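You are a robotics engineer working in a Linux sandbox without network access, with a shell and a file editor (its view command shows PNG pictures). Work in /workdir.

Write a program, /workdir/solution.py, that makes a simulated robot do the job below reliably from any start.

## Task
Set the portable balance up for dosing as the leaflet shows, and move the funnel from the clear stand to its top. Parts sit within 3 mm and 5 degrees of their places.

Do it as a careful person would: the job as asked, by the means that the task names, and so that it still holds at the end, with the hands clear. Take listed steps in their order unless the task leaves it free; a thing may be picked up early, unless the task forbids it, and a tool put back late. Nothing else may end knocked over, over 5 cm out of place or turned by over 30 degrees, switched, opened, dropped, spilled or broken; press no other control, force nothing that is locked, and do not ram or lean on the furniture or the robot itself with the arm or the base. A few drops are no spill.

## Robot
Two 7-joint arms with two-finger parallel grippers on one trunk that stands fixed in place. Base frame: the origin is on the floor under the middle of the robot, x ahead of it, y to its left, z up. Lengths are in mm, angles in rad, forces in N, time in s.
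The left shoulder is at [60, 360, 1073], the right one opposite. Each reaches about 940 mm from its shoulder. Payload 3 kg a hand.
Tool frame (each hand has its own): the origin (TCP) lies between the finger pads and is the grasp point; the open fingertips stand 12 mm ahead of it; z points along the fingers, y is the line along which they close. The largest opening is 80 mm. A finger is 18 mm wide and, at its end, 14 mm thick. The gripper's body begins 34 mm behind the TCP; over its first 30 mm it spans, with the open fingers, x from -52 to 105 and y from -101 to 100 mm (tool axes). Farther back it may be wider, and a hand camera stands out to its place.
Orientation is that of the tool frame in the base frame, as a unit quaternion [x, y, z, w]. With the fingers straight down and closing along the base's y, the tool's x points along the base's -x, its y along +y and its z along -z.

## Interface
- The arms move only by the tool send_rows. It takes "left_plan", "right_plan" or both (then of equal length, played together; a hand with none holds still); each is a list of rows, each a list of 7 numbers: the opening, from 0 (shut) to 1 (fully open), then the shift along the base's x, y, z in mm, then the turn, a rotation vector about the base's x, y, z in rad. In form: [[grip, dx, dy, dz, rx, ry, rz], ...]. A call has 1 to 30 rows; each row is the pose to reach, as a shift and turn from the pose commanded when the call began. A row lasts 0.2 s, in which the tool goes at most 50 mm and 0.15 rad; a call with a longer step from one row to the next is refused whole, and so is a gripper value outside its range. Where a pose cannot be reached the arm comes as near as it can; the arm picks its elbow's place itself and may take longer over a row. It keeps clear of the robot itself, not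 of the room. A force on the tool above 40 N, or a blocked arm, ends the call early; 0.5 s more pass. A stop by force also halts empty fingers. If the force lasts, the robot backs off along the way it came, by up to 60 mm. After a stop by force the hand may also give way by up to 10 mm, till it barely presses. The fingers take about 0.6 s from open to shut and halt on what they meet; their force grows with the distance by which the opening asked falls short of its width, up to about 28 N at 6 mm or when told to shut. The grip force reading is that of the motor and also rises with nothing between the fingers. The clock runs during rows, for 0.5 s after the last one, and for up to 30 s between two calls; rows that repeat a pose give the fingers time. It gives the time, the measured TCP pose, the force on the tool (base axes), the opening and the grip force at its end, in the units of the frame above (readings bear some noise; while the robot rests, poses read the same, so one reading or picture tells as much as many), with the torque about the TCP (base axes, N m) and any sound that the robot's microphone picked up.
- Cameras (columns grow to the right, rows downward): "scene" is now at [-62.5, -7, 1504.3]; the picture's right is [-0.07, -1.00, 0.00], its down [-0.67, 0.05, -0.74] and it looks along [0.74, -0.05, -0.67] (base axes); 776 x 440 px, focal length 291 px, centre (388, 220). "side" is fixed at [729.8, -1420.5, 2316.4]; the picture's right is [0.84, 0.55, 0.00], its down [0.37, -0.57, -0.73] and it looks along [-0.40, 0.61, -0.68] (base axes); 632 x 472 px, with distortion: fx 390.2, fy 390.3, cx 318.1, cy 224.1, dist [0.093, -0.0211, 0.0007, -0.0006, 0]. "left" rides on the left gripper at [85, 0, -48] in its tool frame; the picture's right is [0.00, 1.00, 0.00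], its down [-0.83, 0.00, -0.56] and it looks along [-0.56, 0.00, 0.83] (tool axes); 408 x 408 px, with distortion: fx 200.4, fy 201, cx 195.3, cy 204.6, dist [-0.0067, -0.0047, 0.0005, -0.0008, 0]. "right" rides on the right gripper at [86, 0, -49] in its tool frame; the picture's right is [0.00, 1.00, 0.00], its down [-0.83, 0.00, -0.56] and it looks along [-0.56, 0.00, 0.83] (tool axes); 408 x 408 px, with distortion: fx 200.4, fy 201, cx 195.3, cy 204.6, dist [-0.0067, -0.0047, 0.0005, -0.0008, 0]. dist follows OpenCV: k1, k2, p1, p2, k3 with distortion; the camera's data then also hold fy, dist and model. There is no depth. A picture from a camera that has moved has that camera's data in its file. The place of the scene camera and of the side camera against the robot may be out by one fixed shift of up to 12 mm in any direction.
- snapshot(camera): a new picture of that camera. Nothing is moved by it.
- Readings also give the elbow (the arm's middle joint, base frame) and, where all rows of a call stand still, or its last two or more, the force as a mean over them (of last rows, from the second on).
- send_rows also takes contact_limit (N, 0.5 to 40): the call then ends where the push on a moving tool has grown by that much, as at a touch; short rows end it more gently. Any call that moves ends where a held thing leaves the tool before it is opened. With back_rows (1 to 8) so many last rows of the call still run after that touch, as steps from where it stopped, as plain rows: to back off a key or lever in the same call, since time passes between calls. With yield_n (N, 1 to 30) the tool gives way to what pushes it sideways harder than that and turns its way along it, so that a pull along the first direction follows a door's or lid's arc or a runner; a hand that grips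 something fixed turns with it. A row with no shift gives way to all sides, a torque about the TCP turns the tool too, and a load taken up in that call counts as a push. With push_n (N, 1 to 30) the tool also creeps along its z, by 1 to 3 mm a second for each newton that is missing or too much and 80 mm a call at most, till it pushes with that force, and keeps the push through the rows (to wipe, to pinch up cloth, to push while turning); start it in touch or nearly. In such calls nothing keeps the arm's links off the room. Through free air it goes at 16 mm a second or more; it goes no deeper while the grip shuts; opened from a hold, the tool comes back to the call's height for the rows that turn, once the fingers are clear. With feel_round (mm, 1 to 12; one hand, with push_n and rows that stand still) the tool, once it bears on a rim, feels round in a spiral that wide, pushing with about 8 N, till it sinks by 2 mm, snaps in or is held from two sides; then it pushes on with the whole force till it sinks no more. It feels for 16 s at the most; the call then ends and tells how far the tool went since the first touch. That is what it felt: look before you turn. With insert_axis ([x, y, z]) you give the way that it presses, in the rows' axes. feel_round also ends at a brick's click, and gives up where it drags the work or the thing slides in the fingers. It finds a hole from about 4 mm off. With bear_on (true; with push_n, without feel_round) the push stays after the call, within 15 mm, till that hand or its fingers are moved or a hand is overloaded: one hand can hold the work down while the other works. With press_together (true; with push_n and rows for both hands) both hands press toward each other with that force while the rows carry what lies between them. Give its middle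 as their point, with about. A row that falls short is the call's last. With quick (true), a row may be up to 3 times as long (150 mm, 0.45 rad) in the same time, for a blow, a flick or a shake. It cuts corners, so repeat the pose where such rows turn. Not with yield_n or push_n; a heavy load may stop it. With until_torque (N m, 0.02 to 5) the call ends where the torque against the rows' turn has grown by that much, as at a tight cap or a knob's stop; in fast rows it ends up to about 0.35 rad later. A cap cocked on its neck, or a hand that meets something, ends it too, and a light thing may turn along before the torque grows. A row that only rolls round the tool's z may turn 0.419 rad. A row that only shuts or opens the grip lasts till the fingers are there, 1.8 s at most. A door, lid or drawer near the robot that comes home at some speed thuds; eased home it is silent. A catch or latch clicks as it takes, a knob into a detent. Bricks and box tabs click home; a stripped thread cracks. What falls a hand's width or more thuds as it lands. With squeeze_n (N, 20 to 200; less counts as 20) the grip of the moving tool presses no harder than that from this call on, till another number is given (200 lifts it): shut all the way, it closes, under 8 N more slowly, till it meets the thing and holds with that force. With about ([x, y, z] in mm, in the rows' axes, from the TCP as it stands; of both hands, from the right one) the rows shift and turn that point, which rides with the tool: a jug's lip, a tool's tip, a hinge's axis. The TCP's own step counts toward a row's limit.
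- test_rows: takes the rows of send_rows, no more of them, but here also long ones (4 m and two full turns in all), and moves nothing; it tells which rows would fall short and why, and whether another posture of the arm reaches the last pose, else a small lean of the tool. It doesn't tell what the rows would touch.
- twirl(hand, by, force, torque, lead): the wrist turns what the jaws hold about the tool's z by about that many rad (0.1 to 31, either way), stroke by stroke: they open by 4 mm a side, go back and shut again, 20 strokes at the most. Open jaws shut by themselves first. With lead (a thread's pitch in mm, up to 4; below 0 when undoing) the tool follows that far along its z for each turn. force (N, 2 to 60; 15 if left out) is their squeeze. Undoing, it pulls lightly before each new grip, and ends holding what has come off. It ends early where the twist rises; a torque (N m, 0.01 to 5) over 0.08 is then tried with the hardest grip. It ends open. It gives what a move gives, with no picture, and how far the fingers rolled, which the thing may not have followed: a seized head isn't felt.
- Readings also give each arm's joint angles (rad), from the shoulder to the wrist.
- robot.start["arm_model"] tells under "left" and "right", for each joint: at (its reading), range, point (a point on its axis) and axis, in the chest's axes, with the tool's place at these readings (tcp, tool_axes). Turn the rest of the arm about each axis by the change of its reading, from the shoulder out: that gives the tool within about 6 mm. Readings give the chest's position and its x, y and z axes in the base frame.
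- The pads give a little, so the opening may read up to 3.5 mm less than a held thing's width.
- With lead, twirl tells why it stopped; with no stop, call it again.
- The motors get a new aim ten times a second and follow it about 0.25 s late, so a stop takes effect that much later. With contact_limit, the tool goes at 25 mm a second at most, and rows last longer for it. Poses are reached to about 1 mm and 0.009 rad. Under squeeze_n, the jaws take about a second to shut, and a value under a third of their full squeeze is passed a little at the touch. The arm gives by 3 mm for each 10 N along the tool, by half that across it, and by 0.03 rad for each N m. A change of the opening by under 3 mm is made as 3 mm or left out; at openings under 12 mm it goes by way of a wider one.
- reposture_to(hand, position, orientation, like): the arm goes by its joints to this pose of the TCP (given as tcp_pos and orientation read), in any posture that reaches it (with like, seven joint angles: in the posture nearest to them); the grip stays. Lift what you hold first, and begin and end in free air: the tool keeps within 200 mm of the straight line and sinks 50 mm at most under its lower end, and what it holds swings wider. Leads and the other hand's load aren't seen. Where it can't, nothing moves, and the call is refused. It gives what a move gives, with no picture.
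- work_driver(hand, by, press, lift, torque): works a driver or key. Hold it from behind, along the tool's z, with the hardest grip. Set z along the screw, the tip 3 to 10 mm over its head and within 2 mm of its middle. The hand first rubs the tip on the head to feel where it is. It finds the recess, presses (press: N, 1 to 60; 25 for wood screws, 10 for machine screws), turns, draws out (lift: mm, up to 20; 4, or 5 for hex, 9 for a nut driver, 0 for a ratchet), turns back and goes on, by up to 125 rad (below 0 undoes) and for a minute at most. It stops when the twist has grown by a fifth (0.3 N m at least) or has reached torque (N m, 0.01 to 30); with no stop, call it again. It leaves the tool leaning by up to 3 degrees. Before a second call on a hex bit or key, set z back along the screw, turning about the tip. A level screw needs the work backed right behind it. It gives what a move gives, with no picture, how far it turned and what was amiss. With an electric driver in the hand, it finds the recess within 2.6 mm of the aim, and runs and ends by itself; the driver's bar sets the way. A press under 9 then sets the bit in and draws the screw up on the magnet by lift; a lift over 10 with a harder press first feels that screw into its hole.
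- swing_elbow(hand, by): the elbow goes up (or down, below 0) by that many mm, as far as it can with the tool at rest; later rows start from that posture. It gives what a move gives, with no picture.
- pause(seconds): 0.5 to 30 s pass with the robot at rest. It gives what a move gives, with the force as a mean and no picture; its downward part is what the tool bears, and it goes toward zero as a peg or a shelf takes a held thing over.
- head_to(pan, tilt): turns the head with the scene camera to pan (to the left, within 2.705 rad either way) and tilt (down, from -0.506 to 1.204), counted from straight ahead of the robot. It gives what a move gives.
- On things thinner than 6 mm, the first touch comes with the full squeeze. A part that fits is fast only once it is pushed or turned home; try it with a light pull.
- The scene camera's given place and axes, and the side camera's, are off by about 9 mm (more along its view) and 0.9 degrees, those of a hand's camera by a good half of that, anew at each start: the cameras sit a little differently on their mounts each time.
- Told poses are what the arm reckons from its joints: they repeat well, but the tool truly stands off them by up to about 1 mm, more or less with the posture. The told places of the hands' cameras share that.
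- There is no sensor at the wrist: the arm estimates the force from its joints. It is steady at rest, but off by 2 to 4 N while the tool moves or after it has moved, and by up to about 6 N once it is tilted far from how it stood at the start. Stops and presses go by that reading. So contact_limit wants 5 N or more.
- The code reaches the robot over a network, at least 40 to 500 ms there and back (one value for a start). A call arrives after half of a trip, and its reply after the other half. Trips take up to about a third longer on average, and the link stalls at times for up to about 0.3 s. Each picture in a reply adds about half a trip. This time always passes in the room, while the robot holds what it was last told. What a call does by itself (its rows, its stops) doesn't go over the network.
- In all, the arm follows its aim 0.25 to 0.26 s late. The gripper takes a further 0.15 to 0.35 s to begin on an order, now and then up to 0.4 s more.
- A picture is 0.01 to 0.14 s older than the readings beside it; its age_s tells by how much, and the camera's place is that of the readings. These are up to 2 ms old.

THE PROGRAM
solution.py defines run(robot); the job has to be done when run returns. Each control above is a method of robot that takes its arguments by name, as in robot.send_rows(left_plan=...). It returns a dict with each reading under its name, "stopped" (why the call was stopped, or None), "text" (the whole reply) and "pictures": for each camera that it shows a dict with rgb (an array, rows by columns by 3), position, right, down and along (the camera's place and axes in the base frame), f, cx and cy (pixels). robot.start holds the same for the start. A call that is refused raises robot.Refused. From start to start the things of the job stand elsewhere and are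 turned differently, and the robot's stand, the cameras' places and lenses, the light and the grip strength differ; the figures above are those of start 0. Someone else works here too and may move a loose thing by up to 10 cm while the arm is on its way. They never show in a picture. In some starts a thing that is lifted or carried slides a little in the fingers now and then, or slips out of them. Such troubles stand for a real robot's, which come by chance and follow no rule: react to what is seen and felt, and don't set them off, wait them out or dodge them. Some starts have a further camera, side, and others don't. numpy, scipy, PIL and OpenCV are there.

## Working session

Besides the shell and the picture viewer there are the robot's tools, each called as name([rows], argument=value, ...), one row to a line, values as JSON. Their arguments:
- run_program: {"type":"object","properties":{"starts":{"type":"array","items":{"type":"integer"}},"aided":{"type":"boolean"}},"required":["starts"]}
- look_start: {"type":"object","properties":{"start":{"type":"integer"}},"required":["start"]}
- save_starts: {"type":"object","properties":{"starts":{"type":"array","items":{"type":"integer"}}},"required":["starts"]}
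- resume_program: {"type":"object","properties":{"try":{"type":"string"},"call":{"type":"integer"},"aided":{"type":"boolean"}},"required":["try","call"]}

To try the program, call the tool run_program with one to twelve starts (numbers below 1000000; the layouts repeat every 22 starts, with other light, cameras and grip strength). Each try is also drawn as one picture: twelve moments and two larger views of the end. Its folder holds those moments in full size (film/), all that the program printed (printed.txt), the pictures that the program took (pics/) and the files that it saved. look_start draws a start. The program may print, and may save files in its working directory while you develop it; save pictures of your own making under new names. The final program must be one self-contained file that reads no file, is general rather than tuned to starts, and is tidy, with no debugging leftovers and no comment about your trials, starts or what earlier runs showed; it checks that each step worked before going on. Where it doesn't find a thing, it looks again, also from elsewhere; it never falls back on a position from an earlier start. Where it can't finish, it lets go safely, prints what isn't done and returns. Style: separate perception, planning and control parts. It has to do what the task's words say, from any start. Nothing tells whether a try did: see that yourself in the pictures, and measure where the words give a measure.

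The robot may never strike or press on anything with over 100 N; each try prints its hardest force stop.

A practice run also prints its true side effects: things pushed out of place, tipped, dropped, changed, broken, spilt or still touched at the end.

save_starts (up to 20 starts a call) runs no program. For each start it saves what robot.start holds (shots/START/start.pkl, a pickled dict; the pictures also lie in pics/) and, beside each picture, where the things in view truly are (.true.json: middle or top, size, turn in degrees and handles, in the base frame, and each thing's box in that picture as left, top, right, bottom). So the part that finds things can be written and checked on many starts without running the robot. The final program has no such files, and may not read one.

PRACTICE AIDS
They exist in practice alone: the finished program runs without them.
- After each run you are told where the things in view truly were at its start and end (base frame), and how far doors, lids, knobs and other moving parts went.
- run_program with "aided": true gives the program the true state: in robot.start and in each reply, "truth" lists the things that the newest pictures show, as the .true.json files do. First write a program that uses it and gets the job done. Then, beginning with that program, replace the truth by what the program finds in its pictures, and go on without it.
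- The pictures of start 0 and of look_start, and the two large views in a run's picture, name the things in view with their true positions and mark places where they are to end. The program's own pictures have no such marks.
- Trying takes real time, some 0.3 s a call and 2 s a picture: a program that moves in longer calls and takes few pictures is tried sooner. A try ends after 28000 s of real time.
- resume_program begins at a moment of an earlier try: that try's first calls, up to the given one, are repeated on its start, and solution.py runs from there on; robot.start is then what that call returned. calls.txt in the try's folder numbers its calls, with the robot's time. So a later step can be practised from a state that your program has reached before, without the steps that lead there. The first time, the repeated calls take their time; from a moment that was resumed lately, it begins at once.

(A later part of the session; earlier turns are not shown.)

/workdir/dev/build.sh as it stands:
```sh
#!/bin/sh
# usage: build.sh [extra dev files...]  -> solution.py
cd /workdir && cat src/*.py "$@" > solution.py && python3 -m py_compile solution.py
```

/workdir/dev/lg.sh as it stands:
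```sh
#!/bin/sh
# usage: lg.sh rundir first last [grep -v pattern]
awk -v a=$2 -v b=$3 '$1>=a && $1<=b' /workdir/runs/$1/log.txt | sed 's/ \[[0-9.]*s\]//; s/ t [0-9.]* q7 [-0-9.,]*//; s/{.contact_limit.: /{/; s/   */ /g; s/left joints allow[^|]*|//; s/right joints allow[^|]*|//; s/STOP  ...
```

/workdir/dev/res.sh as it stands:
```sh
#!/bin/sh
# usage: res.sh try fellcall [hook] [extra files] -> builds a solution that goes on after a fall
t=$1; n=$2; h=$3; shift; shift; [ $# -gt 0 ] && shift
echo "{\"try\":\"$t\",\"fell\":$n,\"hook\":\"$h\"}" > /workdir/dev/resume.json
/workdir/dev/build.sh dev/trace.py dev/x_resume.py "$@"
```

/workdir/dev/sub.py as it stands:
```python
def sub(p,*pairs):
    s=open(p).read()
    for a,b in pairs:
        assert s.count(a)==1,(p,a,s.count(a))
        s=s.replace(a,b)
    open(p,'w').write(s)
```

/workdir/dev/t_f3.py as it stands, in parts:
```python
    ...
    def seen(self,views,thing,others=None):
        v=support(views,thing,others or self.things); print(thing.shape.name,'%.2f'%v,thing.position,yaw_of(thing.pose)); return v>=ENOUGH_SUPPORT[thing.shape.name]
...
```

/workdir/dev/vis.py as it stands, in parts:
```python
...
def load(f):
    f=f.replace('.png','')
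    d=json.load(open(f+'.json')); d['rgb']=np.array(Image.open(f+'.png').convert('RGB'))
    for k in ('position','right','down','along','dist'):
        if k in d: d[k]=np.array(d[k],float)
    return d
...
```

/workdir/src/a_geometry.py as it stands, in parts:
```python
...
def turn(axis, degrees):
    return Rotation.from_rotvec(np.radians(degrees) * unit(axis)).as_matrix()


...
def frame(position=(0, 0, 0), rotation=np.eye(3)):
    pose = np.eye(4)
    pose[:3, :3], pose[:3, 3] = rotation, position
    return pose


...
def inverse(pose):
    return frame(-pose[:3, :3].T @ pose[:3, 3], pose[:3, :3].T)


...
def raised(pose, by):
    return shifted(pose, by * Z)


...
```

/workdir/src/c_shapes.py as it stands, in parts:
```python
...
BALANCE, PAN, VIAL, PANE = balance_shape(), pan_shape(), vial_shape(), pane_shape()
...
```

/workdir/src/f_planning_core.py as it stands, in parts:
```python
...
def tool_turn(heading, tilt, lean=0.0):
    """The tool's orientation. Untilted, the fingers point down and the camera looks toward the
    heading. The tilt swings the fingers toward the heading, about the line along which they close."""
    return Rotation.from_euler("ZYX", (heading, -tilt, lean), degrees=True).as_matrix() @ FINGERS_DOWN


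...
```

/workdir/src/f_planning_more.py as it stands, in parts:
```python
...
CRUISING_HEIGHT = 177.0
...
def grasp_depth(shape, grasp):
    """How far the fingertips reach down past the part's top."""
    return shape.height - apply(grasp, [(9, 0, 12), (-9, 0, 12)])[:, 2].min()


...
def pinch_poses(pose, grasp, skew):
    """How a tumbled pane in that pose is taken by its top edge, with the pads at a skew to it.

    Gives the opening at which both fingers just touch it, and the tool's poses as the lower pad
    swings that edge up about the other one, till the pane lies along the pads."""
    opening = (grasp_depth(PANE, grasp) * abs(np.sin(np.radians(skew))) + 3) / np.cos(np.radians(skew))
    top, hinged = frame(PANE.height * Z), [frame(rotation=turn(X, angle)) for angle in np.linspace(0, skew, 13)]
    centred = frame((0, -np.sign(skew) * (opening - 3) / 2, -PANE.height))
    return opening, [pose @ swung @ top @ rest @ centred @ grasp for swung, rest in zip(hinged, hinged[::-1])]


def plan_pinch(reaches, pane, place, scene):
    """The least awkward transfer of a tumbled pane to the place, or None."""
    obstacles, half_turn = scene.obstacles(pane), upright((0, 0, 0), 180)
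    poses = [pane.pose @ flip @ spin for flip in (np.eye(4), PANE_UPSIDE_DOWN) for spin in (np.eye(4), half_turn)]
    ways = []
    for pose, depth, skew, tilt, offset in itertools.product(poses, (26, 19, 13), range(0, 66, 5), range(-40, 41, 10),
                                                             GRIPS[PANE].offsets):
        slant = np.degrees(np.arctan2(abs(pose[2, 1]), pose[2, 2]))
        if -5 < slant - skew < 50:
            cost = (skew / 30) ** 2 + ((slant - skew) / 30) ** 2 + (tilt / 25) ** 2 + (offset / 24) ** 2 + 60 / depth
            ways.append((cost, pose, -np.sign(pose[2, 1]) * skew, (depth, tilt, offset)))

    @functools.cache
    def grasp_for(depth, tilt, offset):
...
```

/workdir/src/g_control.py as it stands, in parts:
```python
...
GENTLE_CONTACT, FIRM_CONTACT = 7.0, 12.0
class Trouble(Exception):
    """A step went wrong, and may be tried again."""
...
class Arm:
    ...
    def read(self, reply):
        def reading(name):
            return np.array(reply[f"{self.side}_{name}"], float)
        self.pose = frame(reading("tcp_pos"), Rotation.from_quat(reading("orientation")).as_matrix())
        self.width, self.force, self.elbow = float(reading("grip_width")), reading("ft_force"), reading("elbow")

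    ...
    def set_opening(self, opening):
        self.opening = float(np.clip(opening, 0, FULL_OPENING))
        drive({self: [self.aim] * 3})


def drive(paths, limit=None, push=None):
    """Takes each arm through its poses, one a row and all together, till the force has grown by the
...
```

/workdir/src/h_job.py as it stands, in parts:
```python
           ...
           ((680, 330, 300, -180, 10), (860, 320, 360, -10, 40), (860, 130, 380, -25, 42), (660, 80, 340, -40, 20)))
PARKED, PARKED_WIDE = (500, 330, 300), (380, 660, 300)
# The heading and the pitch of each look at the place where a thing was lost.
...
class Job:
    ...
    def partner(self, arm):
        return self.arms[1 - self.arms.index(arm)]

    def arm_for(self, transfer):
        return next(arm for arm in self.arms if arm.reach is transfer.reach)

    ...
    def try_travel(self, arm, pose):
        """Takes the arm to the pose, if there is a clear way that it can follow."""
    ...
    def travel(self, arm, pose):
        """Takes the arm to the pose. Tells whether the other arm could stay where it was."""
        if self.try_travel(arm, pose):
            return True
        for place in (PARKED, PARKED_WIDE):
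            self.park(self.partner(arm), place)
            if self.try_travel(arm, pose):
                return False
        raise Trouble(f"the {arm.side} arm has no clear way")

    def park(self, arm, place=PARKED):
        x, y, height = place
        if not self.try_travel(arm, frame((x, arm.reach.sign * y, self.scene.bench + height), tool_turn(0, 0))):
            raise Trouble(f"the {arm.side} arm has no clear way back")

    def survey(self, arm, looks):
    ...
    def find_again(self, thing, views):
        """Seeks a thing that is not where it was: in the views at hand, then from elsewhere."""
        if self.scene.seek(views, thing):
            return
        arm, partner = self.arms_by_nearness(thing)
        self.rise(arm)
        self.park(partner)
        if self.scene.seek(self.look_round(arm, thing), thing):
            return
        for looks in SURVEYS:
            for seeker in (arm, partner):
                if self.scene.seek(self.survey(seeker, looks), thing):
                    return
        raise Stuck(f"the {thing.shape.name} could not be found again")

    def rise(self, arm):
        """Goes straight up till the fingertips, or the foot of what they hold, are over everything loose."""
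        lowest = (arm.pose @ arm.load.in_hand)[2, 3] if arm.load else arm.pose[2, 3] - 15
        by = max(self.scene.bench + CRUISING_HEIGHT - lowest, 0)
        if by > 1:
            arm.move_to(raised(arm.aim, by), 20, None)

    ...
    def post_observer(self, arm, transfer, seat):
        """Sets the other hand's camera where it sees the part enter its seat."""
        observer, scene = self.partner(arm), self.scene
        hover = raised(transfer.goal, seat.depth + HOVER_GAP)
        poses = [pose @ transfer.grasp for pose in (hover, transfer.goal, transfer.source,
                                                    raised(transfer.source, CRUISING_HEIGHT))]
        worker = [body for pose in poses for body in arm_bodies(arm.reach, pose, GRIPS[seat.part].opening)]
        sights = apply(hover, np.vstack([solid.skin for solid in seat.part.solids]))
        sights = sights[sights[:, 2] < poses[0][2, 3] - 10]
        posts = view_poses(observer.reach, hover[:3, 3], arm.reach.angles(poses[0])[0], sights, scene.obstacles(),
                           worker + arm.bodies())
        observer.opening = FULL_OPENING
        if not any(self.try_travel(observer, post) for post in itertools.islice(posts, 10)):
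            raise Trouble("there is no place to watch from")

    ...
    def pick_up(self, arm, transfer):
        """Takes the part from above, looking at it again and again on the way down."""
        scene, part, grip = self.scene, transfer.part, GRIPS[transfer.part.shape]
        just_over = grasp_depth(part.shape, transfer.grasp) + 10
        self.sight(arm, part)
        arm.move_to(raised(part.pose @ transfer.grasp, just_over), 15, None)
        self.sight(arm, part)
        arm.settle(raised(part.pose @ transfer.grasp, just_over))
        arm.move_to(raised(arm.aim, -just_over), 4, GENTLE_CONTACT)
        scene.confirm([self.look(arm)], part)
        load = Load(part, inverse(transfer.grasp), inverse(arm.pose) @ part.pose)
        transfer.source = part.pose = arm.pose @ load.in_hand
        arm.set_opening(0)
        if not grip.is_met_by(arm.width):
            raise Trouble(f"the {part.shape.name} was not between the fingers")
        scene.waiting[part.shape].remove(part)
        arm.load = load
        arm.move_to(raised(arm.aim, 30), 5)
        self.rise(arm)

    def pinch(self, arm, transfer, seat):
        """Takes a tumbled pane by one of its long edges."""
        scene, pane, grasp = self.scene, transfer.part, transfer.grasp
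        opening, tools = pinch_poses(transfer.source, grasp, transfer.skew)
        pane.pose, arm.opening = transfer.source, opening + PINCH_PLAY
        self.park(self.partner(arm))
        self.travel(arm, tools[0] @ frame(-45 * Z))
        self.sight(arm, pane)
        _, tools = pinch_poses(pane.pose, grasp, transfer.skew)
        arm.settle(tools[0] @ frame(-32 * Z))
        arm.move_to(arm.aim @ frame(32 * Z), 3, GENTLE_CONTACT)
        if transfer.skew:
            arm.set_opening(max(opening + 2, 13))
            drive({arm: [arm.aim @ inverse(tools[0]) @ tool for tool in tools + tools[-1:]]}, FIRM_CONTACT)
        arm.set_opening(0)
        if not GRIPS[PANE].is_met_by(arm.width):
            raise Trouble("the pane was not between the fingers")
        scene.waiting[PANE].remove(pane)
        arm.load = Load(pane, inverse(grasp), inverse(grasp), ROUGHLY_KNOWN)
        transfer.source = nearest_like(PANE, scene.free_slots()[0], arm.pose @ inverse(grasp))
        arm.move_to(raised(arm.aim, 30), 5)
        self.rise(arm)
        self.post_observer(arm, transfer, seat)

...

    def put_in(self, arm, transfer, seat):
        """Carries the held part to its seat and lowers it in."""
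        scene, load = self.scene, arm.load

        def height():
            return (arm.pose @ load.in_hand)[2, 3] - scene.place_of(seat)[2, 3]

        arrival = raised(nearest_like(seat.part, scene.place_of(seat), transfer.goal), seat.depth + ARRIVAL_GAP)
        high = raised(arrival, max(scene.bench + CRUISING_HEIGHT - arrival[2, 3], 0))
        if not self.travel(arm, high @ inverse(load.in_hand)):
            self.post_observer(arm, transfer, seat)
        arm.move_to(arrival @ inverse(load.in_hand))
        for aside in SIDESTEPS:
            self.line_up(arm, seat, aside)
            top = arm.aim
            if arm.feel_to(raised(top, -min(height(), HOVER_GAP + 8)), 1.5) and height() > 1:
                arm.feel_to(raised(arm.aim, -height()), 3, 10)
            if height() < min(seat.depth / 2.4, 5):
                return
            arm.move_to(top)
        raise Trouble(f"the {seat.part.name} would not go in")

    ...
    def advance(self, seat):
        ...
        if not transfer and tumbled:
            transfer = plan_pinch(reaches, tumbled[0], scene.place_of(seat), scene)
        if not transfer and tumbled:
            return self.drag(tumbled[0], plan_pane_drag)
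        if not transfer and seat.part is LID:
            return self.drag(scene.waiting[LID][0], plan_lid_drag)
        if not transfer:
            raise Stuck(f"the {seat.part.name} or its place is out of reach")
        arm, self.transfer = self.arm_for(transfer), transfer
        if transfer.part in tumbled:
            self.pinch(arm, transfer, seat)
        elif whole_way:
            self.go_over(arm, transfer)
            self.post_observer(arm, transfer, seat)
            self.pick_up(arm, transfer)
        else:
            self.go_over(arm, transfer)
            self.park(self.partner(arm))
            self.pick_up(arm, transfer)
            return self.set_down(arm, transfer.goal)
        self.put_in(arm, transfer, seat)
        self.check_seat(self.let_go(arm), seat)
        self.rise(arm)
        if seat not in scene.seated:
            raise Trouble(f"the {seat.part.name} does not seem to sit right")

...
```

```bash
cd /workdir && n=$(grep -n plan_pinch runs/042_start10/log.txt | head -1 | cut -d: -f2 | cut -d' ' -f1); W=210 dev/lg.sh 042_start10 $n 999 | awk '!/ODD/ || !seen[$3 $4 $5 $6 $7 $8]++' | head -70; echo; W=200 dev/lg.sh 041_start0 93 105
```

```text
126 is_seen pane True (723.1 -41.7 770.3 y-74.1 l0.1) 0.73 0.78 err [ 0.1 -0.6 -0.7] yaw -74.0 tilt 0
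126 measure_seated the front pane in its slots [1. 0.2] [ 0.2 -0.1 -1. 0. -0.1 -0.2]
126 plan_step NONE
126 plan_pinch right cost 7.1 skew 50 depth 26 grasp [-0.6 0. 85.4] tool [ 94. 7.4 -40. ]
128 rows l 12 [-222.1 370.8 107.2] g20 -> [ 500.4 330. 1025. ] f [ 0.2 -0.6 0.9] w 19.8
128 try_travel NOWAY right [ 598.9 -177.2 990.2] [47.9 35.4 -0.1] -> [507.2 293.5 761.8] [ 94. 7.4 -40. ]
130 rows l 2 [-0.4 0. 0.6] g20 -> [ 499.9 329.6 1026.3] f [ 0.8 -0.6 1.2] w 19.8
130 try_travel NOWAY right [ 598.9 -177.2 990.2] [47.9 35.4 -0.1] -> [507.2 293.5 761.8] [ 94. 7.4 -40. ]
132 rows l 10 [-119.9 330.4 -0.7] g20 -> [ 379.8 660.4 1025.5] f [ 1.3 -1.1 -0.3] w 19.8
134 rows r 16 [ -91.7 470.7 -228.4] g48 -> [507.2 293.3 761.9] f [0.9 0.3 0.3] w 48.0
135 is_seen pane True (612.1 296.5 726.6 y87.5 l90.4) 0.72 err [-0.9 -1.4 0.2] yaw -92.0 tilt 90
136 rows r 5 [ 6.8 0.9 -11.1] g48 {12.0} -> [513.6 293.8 750.7] f [1.7 1. 2.1] w 48.0
137 rows r 2 [0.4 0.6 0. ] g48 {12.0} -> [514.7 294.8 750.7] f [0.7 1.2 1.7] w 48.0
138 rows r 2 [-0.7 -0.4 0. ] g48 {12.0} -> [513.6 293.9 750.9] f [ 1.7 1.7 -0.3] w 48.0
139 rows r 2 [ 0.4 0.5 -0.2] g48 {12.0} -> [513.6 294.5 750.8] f [ 0.8 1.2 -0.1] w 48.0
140 rows r 13 [ 20.8 4.9 -23.8] g48 {7.0} -> [534.8 298.7 726.6] f [1. 1.3 2.3] w 48.0
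141 rows r 3 [0. 0. 0.] g38 -> [534.7 299.9 726.8] f [1.8 0.3 2. ] w 38.1
142 rows r 14 [33.8 -2.5 75.6] g38 {12.0} -> [568.5 296.6 802.1] f [-0.3 0.5 -1.2] w 38.1
142 ODD [('glass pane', [587.0, 299.0, 761.0], -93.0, 45)]
143 rows r 3 [0. 0. 0.] g0 -> [568.5 296.6 801.8] f [ 0.2 0.6 -1. ] w 2.7
143 ODD [('glass pane', [598.0, 298.0, 769.0], -93.0, 41)]
143 MOVED pane rack [ 19. -1. 0. -12.]
144 rows r 9 [ 0. 0. 30.] g0 {12.0} -> [568.6 297. 832.4] f [ 1.4 1.1 -0.1] w 2.7
144 ODD [('glass pane', [598.0, 299.0, 799.0], -93.0, 40)]
145 rows r 9 [ 0. 0. 135.2] g0 -> [568.5 296.5 967.4] f [ 1.6 1.7 -1.2] w 2.7
145 ODD [('glass pane', [598.0, 298.0, 934.0], -93.0, 40)]
145 TROUBLE there is no place to watch from
145 PRINT Trying again, as there is no place to watch from.
146 rows l 3 [0. 0. 0.] g80 -> [ 380.1 660.1 1025.4] f [0.7 0. 0.3] w 80.1
146 ODD [('glass pane', [597.0, 298.0, 934.0], -93.0, 40)]
146 try_travel NOWAY right [568.5 296.5 967.4] [ 94.3 8.5 -41. ] -> [665.8 249.1 988. ] [ 8.8 10. -0. ]
146 try_travel NOWAY left [ 380.1 660.1 1025.4] [-0.2 0.2 0. ] -> [ 500. 330. 1025.6] [-0. -0. 0.]
146 TROUBLE the left arm has no clear way back
146 PRINT Trying again, as the left arm has no clear way back.
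147 rows l 3 [0. 0. 0.] g80 -> [ 380.1 660.1 1025.4] f [ 0.7 -0.3 0.2] w 80.1
147 try_travel NOWAY right [568.5 296.5 967.4] [ 94.3 8.5 -41. ] -> [665.8 249.1 988. ] [ 8.8 10. -0. ]
147 try_travel NOWAY left [ 380.1 660.1 1025.4] [-0.2 0.2 0. ] -> [ 500. 330. 1025.6] [-0. -0. 0.]
147 TROUBLE the left arm has no clear way back
147 PRINT Trying again, as the left arm has no clear way back.
148 rows l 3 [0. 0. 0.] g80 -> [ 380.1 660.1 1025.4] f [ 0.7 -0.2 0.3] w 80.1
148 try_travel NOWAY right [568.5 296.5 967.4] [ 94.3 8.5 -41. ] -> [665.8 249.1 988. ] [ 8.8 10. -0. ]
148 try_travel NOWAY left [ 380.1 660.1 1025.4] [-0.2 0.2 0. ] -> [ 500. 330. 1025.6] [-0. -0. 0.]
148 TROUBLE the left arm has no clear way back
148 PRINT Trying again, as the left arm has no clear way back.
149 rows l 3 [0. 0. 0.] g80 -> [ 380.1 660.1 1025.4] f [ 0.7 -0.2 0.2] w 80.1
149 try_travel NOWAY right [568.5 296.5 967.4] [ 94.3 8.5 -41. ] -> [665.8 249.1 988. ] [ 8.8 10. -0. ]
149 try_travel NOWAY left [ 380.1 660.1 1025.4] [-0.2 0.2 0. ] -> [ 500. 330. 1025.6] [-0. -0. 0.]
149 TROUBLE the left arm has no clear way back
149 PRINT Trying again, as the left arm has no clear way back.
150 rows l 3 [0. 0. 0.] g80 -> [ 380.1 660.1 1025.4] f [ 0.9 -0.2 0.2] w 80.1
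150 try_travel NOWAY right [568.5 296.5 967.4] [ 94.3 8.5 -41. ] -> [665.8 249.1 988. ] [ 8.8 10. -0. ]
150 try_travel NOWAY left [ 380.1 660.1 1025.4] [-0.2 0.2 0. ] -> [ 500. 330. 1025.6] [-0. -0. 0.]
150 TROUBLE the left arm has no clear way back
150 PRINT Trying again, as the left arm has no clear way back.
151 rows l 3 [0. 0. 0.] g80 -> [ 380.1 660.1 1025.4] f [ 0.8 -0.2 0.2] w 80.1
151 try_travel NOWAY right [568.5 296.5 967.4] [ 94.3 8.5 -41. ] -> [665.8 249.1 988. ] [ 8.8 10. -0. ]
151 try_travel NOWAY left [ 380.1 660.1 1025.4] [-0.2 0.2 0. ] -> [ 500. 330. 1025.6] [-0. -0. 0.]
151 TROUBLE the left arm has no clear way back
151 PRINT Trying again, as the left arm has no clear way back.
152 rows l 3 [0. 0. 0.] g80 -> [ 380.1 660.1 1025.4] f [ 0.8 -0.1 0.2] w 80.1
152 try_travel NOWAY right [568.5 296.5 967.4] [ 94.3 8.5 -41. ] -> [665.8 249.1 988. ] [ 8.8 10. -0. ]
152 try_travel NOWAY left [ 380.1 660.1 1025.4] [-0.2 0.2 0. ] -> [ 500. 330. 1025.6] [-0. -0. 0.]
152 TROUBLE the left arm has no clear way back
152 PRINT Trying again, as the left arm has no clear way back.
153 rows l 3 [0. 0. 0.] g80 -> [ 380.1 660.1 1025.4] f [ 0.8 -0.1 0.2] w 80.1
153 try_travel NOWAY right [568.5 296.5 967.4] [ 94.3 8.5 -41. ] -> [665.8 249.1 988. ] [ 8.8 10. -0. ]
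153 try_travel NOWAY left [ 380.1 660.1 1025.4] [-0.2 0.2 0. ] -> [ 500. 330. 1025.6] [-0. -0. 0.]
153 TROUBLE the left arm has no clear way back
153 PRINT Trying again, as the left arm has no clear way back.
154 rows l 3 [0. 0. 0.] g80 -> [ 380.1 660.1 1025.4] f [ 0.7 -0.2 0.2] w 80.1

93 rows l 27 [-172.3 220.9 23.8] g80 -> [ 500. 330. 1025.5] f [ 0.3 -0.1 0.6] w 79.8
93 is_seen rack True (719.4 223.4 725.5 y-2.8 l0.0) 0.92 err [0.4 2.4 0.5] yaw -93.0 tilt 0
93 seek rack True (719.4 223.4 725.5 y-2.8 l0.0)
93 is_seen bench True (550.9 0.0 725.4 y0.2 l0.0) 0.86
93 seek_bench_edge (550.9 0.0 -0.0 y0.2 l0.0)
93 is_seen pane True (552.4 40.7 726.5 y-37.4 l89.3) 0.60 err [0.1 1.6 1.1] yaw -38.0 tilt 90
93 seek pane True (552.4 40.7 726.5 y-37.4 l89.3)
93 plan_step NONE
93 plan_pinch left cost 8.8 skew -65 depth 26 grasp [-24. 0. 84.] tool [-37.4 0.8 25.7]
95 rows r 2 [0.1 0.1 0.5] g80 -> [ 499.8 -329.8 1025.2] f [ 0.1 0.1 -1.8] w 80.0
97 rows l 10 [ 41.1 -263.6 -258.4] g75 -> [540.9 65.8 767.3] f [-1.6 1.1 0.6] w 74.9
98 is_seen pane True (612.1 118.4 727.9 y-37.5 l90.6) 0.81 err [0.3 1.6 1.4] yaw -38.0 tilt 90
99 rows l 5 [ 3.9 4.3 -11.2] g75 {12.0} -> [545.4 70.4 755.7] f [-1. -0.6 1.4] w 74.9
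100 rows l 2 [-0.5 0.3 0.2] g75 {12.0} -> [545.3 70.4 755.7] f [-0.5 -0.8 1.3] w 74.9
101 rows l 13 [ 8.7 10.6 -28.9] g75 {7.0} -> [553.4 81.3 727.9] f [-1.1 -0.2 2.2] w 74.9
102 rows l 3 [0. 0. 0.] g65 -> [553.3 81.4 727.8] f [-0.7 0.4 1. ] w 64.8
103 rows l 14 [33.2 45.1 89.2] g65 {12.0} -> [586.9 126. 816.2] f [-0.7 0.2 0. ] w 64.8
103 ODD [('glass pane', [605.0, 103.0, 726.0], -46.0, 90)]
104 rows l 3 [0. 0. 0.] g0 -> [586.9 126. 816.1] f [-0.8 0.1 0. ] w 0.0
104 TROUBLE the pane was not between the fingers
104 PRINT Trying again, as the pane was not between the fingers.
105 rows l 3 [0. 0. 0.] g12 -> [586.9 126. 816.1] f [-0.6 0.5 0. ] w 12.0
```

```bash
cd /workdir && cat > /tmp/e1.py <<'EOF'
exec(open('dev/sub.py').read())
sub('src/f_planning_more.py',
('''    Gives the opening at which both fingers just touch it, and the tool's poses as the lower pad
    swings that edge up about the other one, till the pane lies along the pads."""
    opening = (grasp_depth(PANE, grasp) * abs(np.sin(np.radians(skew))) + 3) / np.cos(np.radians(skew))
    top, hinged = frame(PANE.height * Z), [frame(rotation=turn(X, angle)) for angle in np.linspace(0, skew, 13)]
    centred = frame((0, -np.sign(skew) * (opening - 3) / 2, -PANE.height))
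    return opening, [pose @ swung @ top @ rest @ centred @ grasp for swung, rest in zip(hinged, hinged[::-1])]
''','''    Gives the opening at which both fingers just touch it, and the tool's poses as the lower pad
    swings that edge up about the other one, till the fingers can shut on it."""
    opening = (grasp_depth(PANE, grasp) * abs(np.sin(np.radians(skew))) + 3) / np.cos(np.radians(skew))
    aside = -np.sign(skew) * (opening - 3) / 2 * Y
    return opening, [pose @ frame(rotation=turn(X, k * skew)) @ frame(PANE.height * Z, turn(X, (1 - k) * skew))
                     @ frame((1 - k) * aside - PANE.height * Z) @ grasp for k in np.linspace(0, 1, 13)]
'''),
('range(0, 66, 5)','range(0, 61, 5)'))
sub('src/h_job.py',
('''        for place in (PARKED, PARKED_WIDE):
            self.park(self.partner(arm), place)
            if self.try_travel(arm, pose):
                return False
        raise Trouble(f"the {arm.side} arm has no clear way")

    def park(self, arm, place=PARKED):
        x, y, height = place
        if not self.try_travel(arm, frame((x, arm.reach.sign * y, self.scene.bench + height), tool_turn(0, 0))):
            raise Trouble(f"the {arm.side} arm has no clear way back")
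''','''        for place in PARKING_PLACES:
            if self.try_park(self.partner(arm), *place) and self.try_travel(arm, pose):
                return False
        raise Trouble(f"the {arm.side} arm has no clear way")

    def try_park(self, arm, x, y, height):
        return self.try_travel(arm, frame((x, arm.reach.sign * y, self.scene.bench + height), tool_turn(0, 0)))

    def park(self, arm):
        if not any(self.try_park(arm, *place) for place in PARKING_PLACES):
            raise Trouble(f"the {arm.side} arm has no clear way back")
'''),
('PARKED, PARKED_WIDE = (500, 330, 300), (380, 660, 300)','PARKING_PLACES = ((500, 330, 300), (380, 660, 300))'),
('''        poses = [pose @ transfer.grasp for pose in (hover, transfer.goal, transfer.source,
                                                    raised(transfer.source, CRUISING_HEIGHT))]
''','''        to_fetch = [] if arm.load else [transfer.source, raised(transfer.source, CRUISING_HEIGHT)]
        poses = [pose @ transfer.grasp for pose in (hover, transfer.goal, *to_fetch)]
'''),
('''    def pinch(self, arm, transfer, seat):''','''    def pinch(self, arm, transfer):'''),
('''        self.rise(arm)
        self.post_observer(arm, transfer, seat)

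    def line_up''','''        self.rise(arm)

    def line_up'''),
('''    def put_in(self, arm, transfer, seat):
        """Carries the held part to its seat and lowers it in."""''','''    def put_in(self, arm, transfer, seat, watched):
        """Carries the held part to its seat and lowers it in, with the other hand's camera watching."""'''),
('''        if not self.travel(arm, high @ inverse(load.in_hand)):
''','''        if not self.travel(arm, high @ inverse(load.in_hand)) or not watched:
'''),
('''        arm, self.transfer = self.arm_for(transfer), transfer
        if transfer.part in tumbled:
            self.pinch(arm, transfer, seat)
''','''        arm, self.transfer = self.arm_for(transfer), transfer
        if transfer.part in tumbled:
            self.pinch(arm, transfer)
'''),
('''        self.put_in(arm, transfer, seat)
''','''        self.put_in(arm, transfer, seat, watched=transfer.part not in tumbled)
'''))
EOF
python3 /tmp/e1.py; grep -n "PARKED" src/*.py dev/trace.py; dev/res.sh 037_start10 81
```

```text
(no output)
```

resume_program(try="037_start10", call=81, aided=true)

```text
start 10: the program ran to its end; ended at 414 s after 172 calls; force stops 0; side effects: none; picture: runs/043_start10/film.png
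truly, at the start (base frame, mm): black vial pan middle [636.0, -226.0, 738.0], turned -53.0 degrees; dosing vial middle [742.0, -205.0, 753.0], turned -100.0 degrees; glass pane middle [666.0, 251.0, 782.0], turned 9.0 degrees; glass pane middle [672.0, 211.0, 782.0], turned 9.0 degrees; glass pane middle [678.0, 172.0, 782.0], turned 9.0 degrees; glass pane middle [685.0, 132.0, 782.0], turned 9.0 degrees; shield lid middle [885.0, 179.0, 740.0], turned -84.0 degrees; black funnel cup middle [868.0, -253.0, 810.0], turned -97.0 degrees; powder funnel middle [860.0, -323.0, 795.0], turned -97.0 degrees; pane rack middle [675.0, 191.0, 739.0], turned -81.0 degrees; portable balance middle [780.0, -50.0, 798.0], turned -90.0 degrees; clear stand middle [864.0, -289.0, 767.0], turned -97.0 degrees
truly, at the end (base frame, mm): black vial pan middle [636.0, -226.0, 738.0], turned -53.0 degrees; dosing vial middle [742.0, -205.0, 753.0], turned -100.0 degrees; glass pane middle [763.0, 30.0, 820.0], turned -164.0 degrees; glass pane middle [833.0, -9.0, 820.0], turned -74.0 degrees; glass pane middle [794.0, -80.0, 820.0], turned 16.0 degrees; glass pane middle [723.0, -40.0, 820.0], turned -74.0 degrees; shield lid middle [885.0, 179.0, 740.0], turned -84.0 degrees; black funnel cup middle [868.0, -253.0, 810.0], turned -97.0 degrees; powder funnel middle [860.0, -323.0, 795.0], turned -97.0 degrees; pane rack middle [676.0, 190.0, 739.0], turned -81.0 degrees
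```

```bash
cd /workdir && cat > dev/rl.sh <<'EOF'
#!/bin/sh
W=${W:-170} /workdir/dev/lg.sh $1 1 999 | grep "plan_p\|seek pane True\|TROUBLE\|MOVED\|ODD\|push_n\|measure_seated\|PRINT St" | awk '!seen[$2 $3 $4 $5 $6 $7 $8 $9 $10 $11]++' | tail -${2:-30}
EOF
chmod +x dev/rl.sh; dev/res.sh 037_start4 192
```

```text
(no output)
```

resume_program(try="037_start4", call=192, aided=true)

```text
start 4: the program ran to its end; ended at 789 s after 238 calls; force stops 0; side effects: none; picture: runs/044_start4/film.png
truly, at the start (base frame, mm): black vial pan middle [746.0, -252.0, 738.0], turned -114.0 degrees; dosing vial middle [664.0, -289.0, 753.0], turned -85.0 degrees; glass pane middle [668.0, 269.0, 782.0], turned -1.0 degrees; glass pane middle [667.0, 229.0, 782.0], turned -1.0 degrees; glass pane middle [666.0, 189.0, 782.0], turned -1.0 degrees; glass pane middle [666.0, 149.0, 782.0], turned -1.0 degrees; shield lid middle [839.0, 243.0, 740.0], turned -109.0 degrees; black funnel cup middle [849.0, -259.0, 810.0], turned -95.0 degrees; powder funnel middle [843.0, -329.0, 795.0], turned -95.0 degrees; pane rack middle [667.0, 209.0, 739.0], turned -91.0 degrees; clear stand middle [846.0, -295.0, 767.0], turned -95.0 degrees; portable balance middle [780.0, -50.0, 798.0], turned -90.0 degrees
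truly, at the end (base frame, mm): black vial pan middle [746.0, -252.0, 738.0], turned -114.0 degrees; dosing vial middle [664.0, -289.0, 753.0], turned -85.0 degrees; glass pane middle [763.0, 30.0, 820.0], turned 16.0 degrees; glass pane middle [725.0, -40.0, 820.0], turned -74.0 degrees; glass pane middle [796.0, -79.0, 820.0], turned 16.0 degrees; glass pane middle [835.0, -8.0, 820.0], turned -74.0 degrees; shield lid middle [839.0, 243.0, 740.0], turned -109.0 degrees; black funnel cup middle [849.0, -259.0, 810.0], turned -95.0 degrees; powder funnel middle [843.0, -329.0, 795.0], turned -95.0 degrees; pane rack middle [667.0, 214.0, 739.0], turned -92.0 degrees; clear stand middle [846.0, -295.0, 767.0], turned -95.0 degrees
```

```bash
cd /workdir && dev/rl.sh 044_start4
```

```text
1 ODD [('glass pane', [691.0, 166.0, 754.0], 6.0, 90)]
27 seek pane True (686.2 216.3 752.1 y6.0 l89.1)
27 plan_pinch NONE
27 plan_pane_drag 0 4 [690.5 171.7 769.2] [-90. -30. 0.] -> [654.5 159.7 769.2] [-90. -30. 0.]
34 rows l 9 [-35.6 -11.4 0. ] g0 {'push_n': 8.0} -> [656. 161. 770.3] f [ 3.8 -1.8 7.2] w 0.0
34 ODD [('glass pane', [659.0, 157.0, 754.0], 6.0, 90)]
35 ODD [('glass pane', [658.0, 157.0, 754.0], 6.0, 90)]
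62 seek pane True (653.2 207.5 752.7 y6.5 l89.5)
62 plan_pinch left cost 12.4 skew -60 depth 19 grasp [-25.8 0. 93.9] tool [-9.3 25.7 33.1]
74 ODD [('glass pane', [658.0, 164.0, 754.0], 4.0, 90)]
75 TROUBLE the pane was not between the fingers
106 seek pane True (655.2 214.3 753.1 y3.7 l89.6)
106 plan_pinch left cost 10.8 skew -60 depth 19 grasp [-24.6 0. 92.4] tool [-1.3 8.6 30. ]
116 ODD [('glass pane', [658.0, 172.0, 754.0], 1.0, 90)]
148 seek pane True (657.5 223.2 753.0 y1.3 l89.5)
148 plan_pinch left cost 9.4 skew -60 depth 19 grasp [-0.6 0. 92.4] tool [-3.7 8.3 29.9]
160 ODD [('glass pane', [659.0, 185.0, 765.0], -1.0, 53)]
192 seek pane True (660.4 225.8 735.1 y-1.5 l52.9)
192 plan_pinch left cost 4.1 skew -25 depth 26 grasp [-0.6 0. 85.4] tool [-6.2 8.8 28.3]
204 ODD [('glass pane', [660.0, 199.0, 776.0], -1.0, 31)]
205 ODD [('glass pane', [661.0, 203.0, 778.0], -2.0, 27)]
206 ODD [('glass pane', [661.0, 203.0, 808.0], -2.0, 27)]
207 ODD [('glass pane', [661.0, 204.0, 943.0], -2.0, 27)]
232 measure_seated the left pane in its slots [0.4 0.4] [ 0.1 -0.2 0.4 -0.3 -0.2 -0.1]
```

```bash
cd /workdir && dev/res.sh 037_start9 203
```

```text
(no output)
```

resume_program(try="037_start9", call=203, aided=true)

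```text
start 9: the program ran to its end; ended at 481 s after 65 calls; force stops 0; side effects: none; picture: runs/045_start9/film.png
truly, at the start (base frame, mm): black vial pan middle [632.0, -221.0, 738.0], turned -64.0 degrees; dosing vial middle [825.0, -381.0, 753.0], turned -70.0 degrees; glass pane middle [676.0, 224.0, 782.0], turned -6.0 degrees; glass pane middle [672.0, 184.0, 782.0], turned -6.0 degrees; glass pane middle [668.0, 144.0, 782.0], turned -6.0 degrees; glass pane middle [664.0, 105.0, 782.0], turned -6.0 degrees; shield lid middle [897.0, 212.0, 740.0], turned -86.0 degrees; black funnel cup middle [809.0, -237.0, 810.0], turned -89.0 degrees; powder funnel middle [810.0, -307.0, 795.0], turned -89.0 degrees; clear stand middle [809.0, -273.0, 767.0], turned -89.0 degrees; pane rack middle [670.0, 164.0, 739.0], turned -96.0 degrees; portable balance middle [780.0, -50.0, 798.0], turned -90.0 degrees
truly, at the end (base frame, mm): black vial pan middle [632.0, -221.0, 738.0], turned -64.0 degrees; dosing vial middle [825.0, -381.0, 753.0], turned -70.0 degrees; glass pane middle [723.0, -41.0, 820.0], turned -75.0 degrees; glass pane middle [763.0, 30.0, 820.0], turned -164.0 degrees; glass pane middle [793.0, -81.0, 820.0], turned 16.0 degrees; glass pane middle [833.0, -10.0, 820.0], turned -74.0 degrees; shield lid middle [897.0, 212.0, 740.0], turned -86.0 degrees; black funnel cup middle [809.0, -237.0, 810.0], turned -89.0 degrees; powder funnel middle [810.0, -307.0, 795.0], turned -89.0 degrees; pane rack middle [670.0, 163.0, 739.0], turned -96.0 degrees; clear stand middle [809.0, -273.0, 767.0], turned -89.0 degrees
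```

```bash
cd /workdir && dev/rl.sh 045_start9 16; dev/res.sh 037_start6 81
```

```text
27 seek pane True (606.9 189.7 732.8 y-6.6 l6.2)
27 plan_pinch left cost 2.5 skew 0 depth 26 grasp [-0.6 0. 85.4] tool [-186.6 3.8 -0.2]
59 measure_seated the left pane in its slots [1.2 0.4] [-0.3 0.8 -0.9 0.1 0.3 0.2]
```

resume_program(try="037_start6", call=81, aided=true)

```text
start 6: the program ran to its end; ended at 350 s after 128 calls; force stops 0; side effects: none; picture: runs/046_start6/film.png
truly, at the start (base frame, mm): black vial pan middle [667.0, -184.0, 738.0], turned -92.0 degrees; dosing vial middle [810.0, -372.0, 753.0], turned -79.0 degrees; glass pane middle [668.0, 310.0, 782.0], turned 22.0 degrees; glass pane middle [683.0, 273.0, 782.0], turned 22.0 degrees; glass pane middle [698.0, 236.0, 782.0], turned 22.0 degrees; glass pane middle [713.0, 199.0, 782.0], turned 22.0 degrees; shield lid middle [899.0, 240.0, 740.0], turned -81.0 degrees; black funnel cup middle [901.0, -205.0, 810.0], turned -128.0 degrees; powder funnel middle [858.0, -260.0, 795.0], turned -128.0 degrees; pane rack middle [691.0, 254.0, 739.0], turned -68.0 degrees; portable balance middle [780.0, -50.0, 798.0], turned -90.0 degrees; clear stand middle [879.0, -233.0, 767.0], turned -128.0 degrees
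truly, at the end (base frame, mm): black vial pan middle [667.0, -184.0, 738.0], turned -92.0 degrees; dosing vial middle [810.0, -372.0, 753.0], turned -79.0 degrees; glass pane middle [917.0, 177.0, 742.0], turned -165.0 degrees; glass pane middle [835.0, -10.0, 820.0], turned -74.0 degrees; glass pane middle [796.0, -80.0, 820.0], turned 16.0 degrees; glass pane middle [726.0, -41.0, 820.0], turned -74.0 degrees; shield lid middle [899.0, 240.0, 740.0], turned -81.0 degrees; black funnel cup middle [901.0, -205.0, 810.0], turned -128.0 degrees; powder funnel middle [858.0, -260.0, 795.0], turned -128.0 degrees; pane rack middle [689.0, 257.0, 739.0], turned -67.0 degrees
```

```bash
cd /workdir && dev/rl.sh 046_start6 20
```

```text
1 ODD [('glass pane', [917.0, 177.0, 742.0], -165.0, 109)]
27 seek pane True (930.6 134.1 726.3 y14.9 l71.1)
59 measure_seated the back pane in its slots [0.3 0.2] [-0. 0. -0.2 0.2 0. 0.1]
90 measure_seated the right pane in its slots [0.8 0.3] [ 0.3 -0.1 -0.8 -0.1 -0.2 0.1]
122 measure_seated the front pane in its slots [0.7 0.4] [ 0.4 0.7 -0.3 0.3 -0.2 -0.3]
122 plan_pinch NONE
122 plan_pane_drag NONE
122 TROUBLE STUCK the pane can't be taken where it lies
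122 PRINT Stopped the pane can't be taken where it lies
```

```bash
cd /workdir && dev/res.sh 036_start40 240
```

```text
(no output)
```

resume_program(try="036_start40", call=240, aided=true)

```text
start 40: the program ran to its end; ended at 951 s after 265 calls; force stops 0; side effects: none; picture: runs/047_start40/film.png
truly, at the start (base frame, mm): black vial pan middle [712.0, -219.0, 738.0], turned -119.0 degrees; dosing vial middle [689.0, -374.0, 753.0], turned -126.0 degrees; glass pane middle [699.0, 234.0, 782.0], turned -23.0 degrees; glass pane middle [684.0, 197.0, 782.0], turned -23.0 degrees; glass pane middle [668.0, 161.0, 782.0], turned -23.0 degrees; glass pane middle [652.0, 124.0, 782.0], turned -23.0 degrees; shield lid middle [914.0, 206.0, 740.0], turned -119.0 degrees; black funnel cup middle [842.0, -253.0, 810.0], turned -110.0 degrees; powder funnel middle [817.0, -319.0, 795.0], turned -110.0 degrees; clear stand middle [829.0, -287.0, 767.0], turned -110.0 degrees; pane rack middle [676.0, 179.0, 739.0], turned -113.0 degrees; portable balance middle [780.0, -50.0, 798.0], turned -90.0 degrees
truly, at the end (base frame, mm): black vial pan middle [779.0, -27.0, 787.0], turned -118.0 degrees; dosing vial middle [779.0, -27.0, 816.0], turned -112.0 degrees; glass pane middle [834.0, -11.0, 820.0], turned -75.0 degrees; glass pane middle [794.0, -82.0, 820.0], turned 15.0 degrees; glass pane middle [724.0, -41.0, 820.0], turned -75.0 degrees; glass pane middle [764.0, 28.0, 820.0], turned 15.0 degrees; shield lid middle [914.0, 206.0, 740.0], turned -119.0 degrees; black funnel cup middle [842.0, -253.0, 810.0], turned -110.0 degrees; powder funnel middle [817.0, -319.0, 795.0], turned -110.0 degrees; pane rack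 middle [676.0, 179.0, 739.0], turned -114.0 degrees; clear stand middle [829.0, -287.0, 767.0], turned -110.0 degrees
```

```bash
cd /workdir && dev/rl.sh 047_start40 20; dev/res.sh 037_start2 77
```

```text
183 seek pane True (650.9 207.4 754.5 y-18.9 l89.8)
183 plan_pinch left cost 10.2 skew -60 depth 13 grasp [-12.6 0. 98.4] tool [-23.9 8.9 30.1]
192 ODD [('glass pane', [635.0, 166.0, 754.0], -24.0, 90)]
224 seek pane True (654.6 209.4 754.0 y-23.6 l89.6)
224 plan_pinch left cost 10.7 skew -60 depth 13 grasp [-24. 0. 97.] tool [-23.6 -0.1 29.6]
236 ODD [('glass pane', [643.0, 184.0, 791.0], -24.0, 142)]
237 ODD [('glass pane', [645.0, 189.0, 794.0], -24.0, 150)]
238 ODD [('glass pane', [645.0, 190.0, 825.0], -24.0, 150)]
239 ODD [('glass pane', [645.0, 189.0, 943.0], -24.0, 150)]
241 ODD [('glass pane', [765.0, 28.0, 949.0], 15.0, 180)]
243 ODD [('glass pane', [764.0, 29.0, 949.0], 15.0, 180)]
244 ODD [('glass pane', [764.0, 28.0, 948.0], 15.0, 180)]
247 ODD [('glass pane', [764.0, 28.0, 925.0], 15.0, 180)]
248 ODD [('glass pane', [763.0, 28.0, 925.0], 15.0, 179)]
249 ODD [('glass pane', [763.0, 28.0, 925.0], 15.0, 180)]
250 ODD [('glass pane', [764.0, 28.0, 926.0], 15.0, 180)]
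253 ODD [('glass pane', [764.0, 28.0, 912.0], 15.0, 180)]
254 ODD [('glass pane', [764.0, 28.0, 826.0], 15.0, 180)]
255 ODD [('glass pane', [764.0, 28.0, 820.0], 15.0, 180)]
259 measure_seated the left pane in its slots [0.7 0.4] [-0.5 -0.2 -0.6 -0.1 0.3 0.2]
```

resume_program(try="037_start2", call=77, aided=true)

```text
start 2: the program ran to its end; ended at 382 s after 156 calls; force stops 0; side effects: none; picture: runs/048_start2/film.png
truly, at the start (base frame, mm): black vial pan middle [733.0, -240.0, 738.0], turned -108.0 degrees; dosing vial middle [735.0, -334.0, 753.0], turned -81.0 degrees; glass pane middle [737.0, 205.0, 782.0], turned -14.0 degrees; glass pane middle [728.0, 167.0, 782.0], turned -14.0 degrees; glass pane middle [719.0, 128.0, 782.0], turned -14.0 degrees; glass pane middle [709.0, 89.0, 782.0], turned -14.0 degrees; shield lid middle [909.0, 225.0, 740.0], turned -84.0 degrees; black funnel cup middle [842.0, -305.0, 810.0], turned -71.0 degrees; powder funnel middle [865.0, -371.0, 795.0], turned -71.0 degrees; pane rack middle [723.0, 147.0, 739.0], turned -104.0 degrees; clear stand middle [854.0, -339.0, 767.0], turned -71.0 degrees; portable balance middle [780.0, -50.0, 798.0], turned -90.0 degrees
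truly, at the end (base frame, mm): black vial pan middle [733.0, -240.0, 738.0], turned -108.0 degrees; dosing vial middle [735.0, -334.0, 753.0], turned -81.0 degrees; glass pane middle [720.0, -45.0, 820.0], turned -74.0 degrees; glass pane middle [789.0, -85.0, 820.0], turned 15.0 degrees; glass pane middle [829.0, -15.0, 820.0], turned -75.0 degrees; glass pane middle [759.0, 24.0, 820.0], turned 16.0 degrees; shield lid middle [909.0, 225.0, 740.0], turned -84.0 degrees; black funnel cup middle [842.0, -305.0, 810.0], turned -71.0 degrees; powder funnel middle [865.0, -371.0, 795.0], turned -71.0 degrees; pane rack middle [724.0, 148.0, 739.0], turned -104.0 degrees; clear stand middle [854.0, -339.0, 767.0], turned -71.0 degrees
```

```bash
cd /workdir && dev/rl.sh 048_start2 20
```

```text
1 ODD [('glass pane', [703.0, 56.0, 787.0], -14.0, 45)]
24 seek pane True (711.5 89.0 752.3 y-13.6 l45.4)
55 measure_seated the back pane in its slots [0.5 0.1] [ 0.1 -0.4 -0.3 0. -0. -0.1]
87 measure_seated the right pane in its slots [0.3 0.5] [-0.1 -0.3 -0.3 -0.1 0.2 -0.4]
115 measure_seated the front pane in its slots [0.3 0.4] [ 0.2 0. -0.3 -0. -0.1 -0.4]
115 plan_pinch left cost 5.6 skew -20 depth 19 grasp [-13.2 0. 93.4] tool [-22.5 18.1 26.8]
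127 ODD [('glass pane', [705.0, 67.0, 795.0], -14.0, 28)]
128 ODD [('glass pane', [706.0, 70.0, 796.0], -14.0, 25)]
129 ODD [('glass pane', [705.0, 70.0, 826.0], -14.0, 25)]
130 ODD [('glass pane', [705.0, 70.0, 946.0], -14.0, 25)]
150 measure_seated the left pane in its slots [0.4 0.3] [-0.2 0.1 -0.4 -0. 0.2 0.2]
```

```bash
cd /workdir && W=170 dev/lg.sh 047_start40 1 999 | grep "plan_p\|TROUBLE\|ODD" | awk '!seen[$2 $3 $4 $5 $6 $7 $8 $9 $10 $11]++' | head -24
```

```text
1 ODD [('glass pane', [669.0, 167.0, 754.0], -23.0, 90)]
25 plan_pinch NONE
25 plan_pane_drag 0 4 [668.4 167.5 768.8] [ 0. -0. 0.] -> [632.4 167.5 768.8] [-0. -0. 0.]
32 ODD [('glass pane', [637.0, 167.0, 754.0], -23.0, 90)]
33 ODD [('glass pane', [636.0, 167.0, 754.0], -23.0, 90)]
60 plan_pinch left cost 10.7 skew 60 depth 13 grasp [-24. 0. 97.] tool [-22.9 0.3 -30.3]
72 ODD [('glass pane', [634.0, 161.0, 754.0], -21.0, 90)]
73 TROUBLE the pane was not between the fingers
101 plan_pinch left cost 10.0 skew -60 depth 13 grasp [-0.6 0. 98.4] tool [-25.7 9.1 30.2]
110 ODD [('glass pane', [636.0, 166.0, 754.0], -21.0, 90)]
154 ODD [('glass pane', [634.0, 162.0, 754.0], -19.0, 90)]
183 plan_pinch left cost 10.2 skew -60 depth 13 grasp [-12.6 0. 98.4] tool [-23.9 8.9 30.1]
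192 ODD [('glass pane', [635.0, 166.0, 754.0], -24.0, 90)]
224 plan_pinch left cost 10.7 skew -60 depth 13 grasp [-24. 0. 97.] tool [-23.6 -0.1 29.6]
236 ODD [('glass pane', [643.0, 184.0, 791.0], -24.0, 142)]
237 ODD [('glass pane', [645.0, 189.0, 794.0], -24.0, 150)]
238 ODD [('glass pane', [645.0, 190.0, 825.0], -24.0, 150)]
239 ODD [('glass pane', [645.0, 189.0, 943.0], -24.0, 150)]
241 ODD [('glass pane', [765.0, 28.0, 949.0], 15.0, 180)]
243 ODD [('glass pane', [764.0, 29.0, 949.0], 15.0, 180)]
244 ODD [('glass pane', [764.0, 28.0, 948.0], 15.0, 180)]
247 ODD [('glass pane', [764.0, 28.0, 925.0], 15.0, 180)]
248 ODD [('glass pane', [763.0, 28.0, 925.0], 15.0, 179)]
249 ODD [('glass pane', [763.0, 28.0, 925.0], 15.0, 180)]
```

```bash
cd /workdir && cp -r src dev/src_bak_048 && cat > /tmp/e1.py <<'EOF'
exec(open('dev/sub.py').read())
sub('src/f_planning_more.py',
('''    Gives the opening at which both fingers just touch it, and the tool's poses as the lower pad
    swings that edge up about the other one, till the fingers can shut on it."""
    opening = (grasp_depth(PANE, grasp) * abs(np.sin(np.radians(skew))) + 3) / np.cos(np.radians(skew))
    aside = -np.sign(skew) * (opening - 3) / 2 * Y
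    return opening, [pose @ frame(rotation=turn(X, k * skew)) @ frame(PANE.height * Z, turn(X, (1 - k) * skew))
                     @ frame((1 - k) * aside - PANE.height * Z) @ grasp for k in np.linspace(0, 1, 13)]
''','''    Gives the opening at which both fingers just touch it, and the tool's poses as the shutting
    fingers swing that edge up about the other one, till the pane lies along the pads."""
    skews = np.linspace(skew, 0, 13)
    openings = (grasp_depth(PANE, grasp) * abs(np.sin(np.radians(skews))) + 3) / np.cos(np.radians(skews))
    return openings[0], [pose @ frame(rotation=turn(X, skew - left)) @ frame(PANE.height * Z, turn(X, left))
                         @ frame((0, -np.sign(skew) * (opening - 3) / 2, -PANE.height)) @ grasp
                         for left, opening in zip(skews, openings)]
'''))
sub('src/h_job.py',
('''        if transfer.skew:
            arm.set_opening(max(opening + 2, 13))
            drive({arm: [arm.aim @ inverse(tools[0]) @ tool for tool in tools + tools[-1:]]}, FIRM_CONTACT)
        arm.set_opening(0)
''','''        arm.set_opening(0)
        drive({arm: [arm.aim @ inverse(tools[0]) @ tool for tool in tools + 2 * tools[-1:]]})
'''))
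EOF
python3 /tmp/e1.py; dev/res.sh 036_start40 240
```

```text
(no output)
```

resume_program(try="036_start40", call=240, aided=true)

```text
start 40: the program ran to its end; ended at 634 s after 101 calls; force stops 0; side effects: none; picture: runs/049_start40/film.png
truly, at the start (base frame, mm): black vial pan middle [712.0, -219.0, 738.0], turned -119.0 degrees; dosing vial middle [689.0, -374.0, 753.0], turned -126.0 degrees; glass pane middle [699.0, 234.0, 782.0], turned -23.0 degrees; glass pane middle [684.0, 197.0, 782.0], turned -23.0 degrees; glass pane middle [668.0, 161.0, 782.0], turned -23.0 degrees; glass pane middle [652.0, 124.0, 782.0], turned -23.0 degrees; shield lid middle [914.0, 206.0, 740.0], turned -119.0 degrees; black funnel cup middle [842.0, -253.0, 810.0], turned -110.0 degrees; powder funnel middle [817.0, -319.0, 795.0], turned -110.0 degrees; clear stand middle [829.0, -287.0, 767.0], turned -110.0 degrees; pane rack middle [676.0, 179.0, 739.0], turned -113.0 degrees; portable balance middle [780.0, -50.0, 798.0], turned -90.0 degrees
truly, at the end (base frame, mm): black vial pan middle [779.0, -27.0, 787.0], turned -118.0 degrees; dosing vial middle [779.0, -27.0, 816.0], turned -112.0 degrees; glass pane middle [834.0, -11.0, 820.0], turned -75.0 degrees; glass pane middle [794.0, -82.0, 820.0], turned 15.0 degrees; glass pane middle [724.0, -41.0, 820.0], turned -75.0 degrees; glass pane middle [764.0, 29.0, 820.0], turned 16.0 degrees; shield lid middle [914.0, 206.0, 740.0], turned -119.0 degrees; black funnel cup middle [842.0, -253.0, 810.0], turned -110.0 degrees; powder funnel middle [817.0, -319.0, 795.0], turned -110.0 degrees; pane rack middle [719.0, 264.0, 739.0], turned -112.0 degrees; clear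 stand middle [829.0, -287.0, 767.0], turned -110.0 degrees
```

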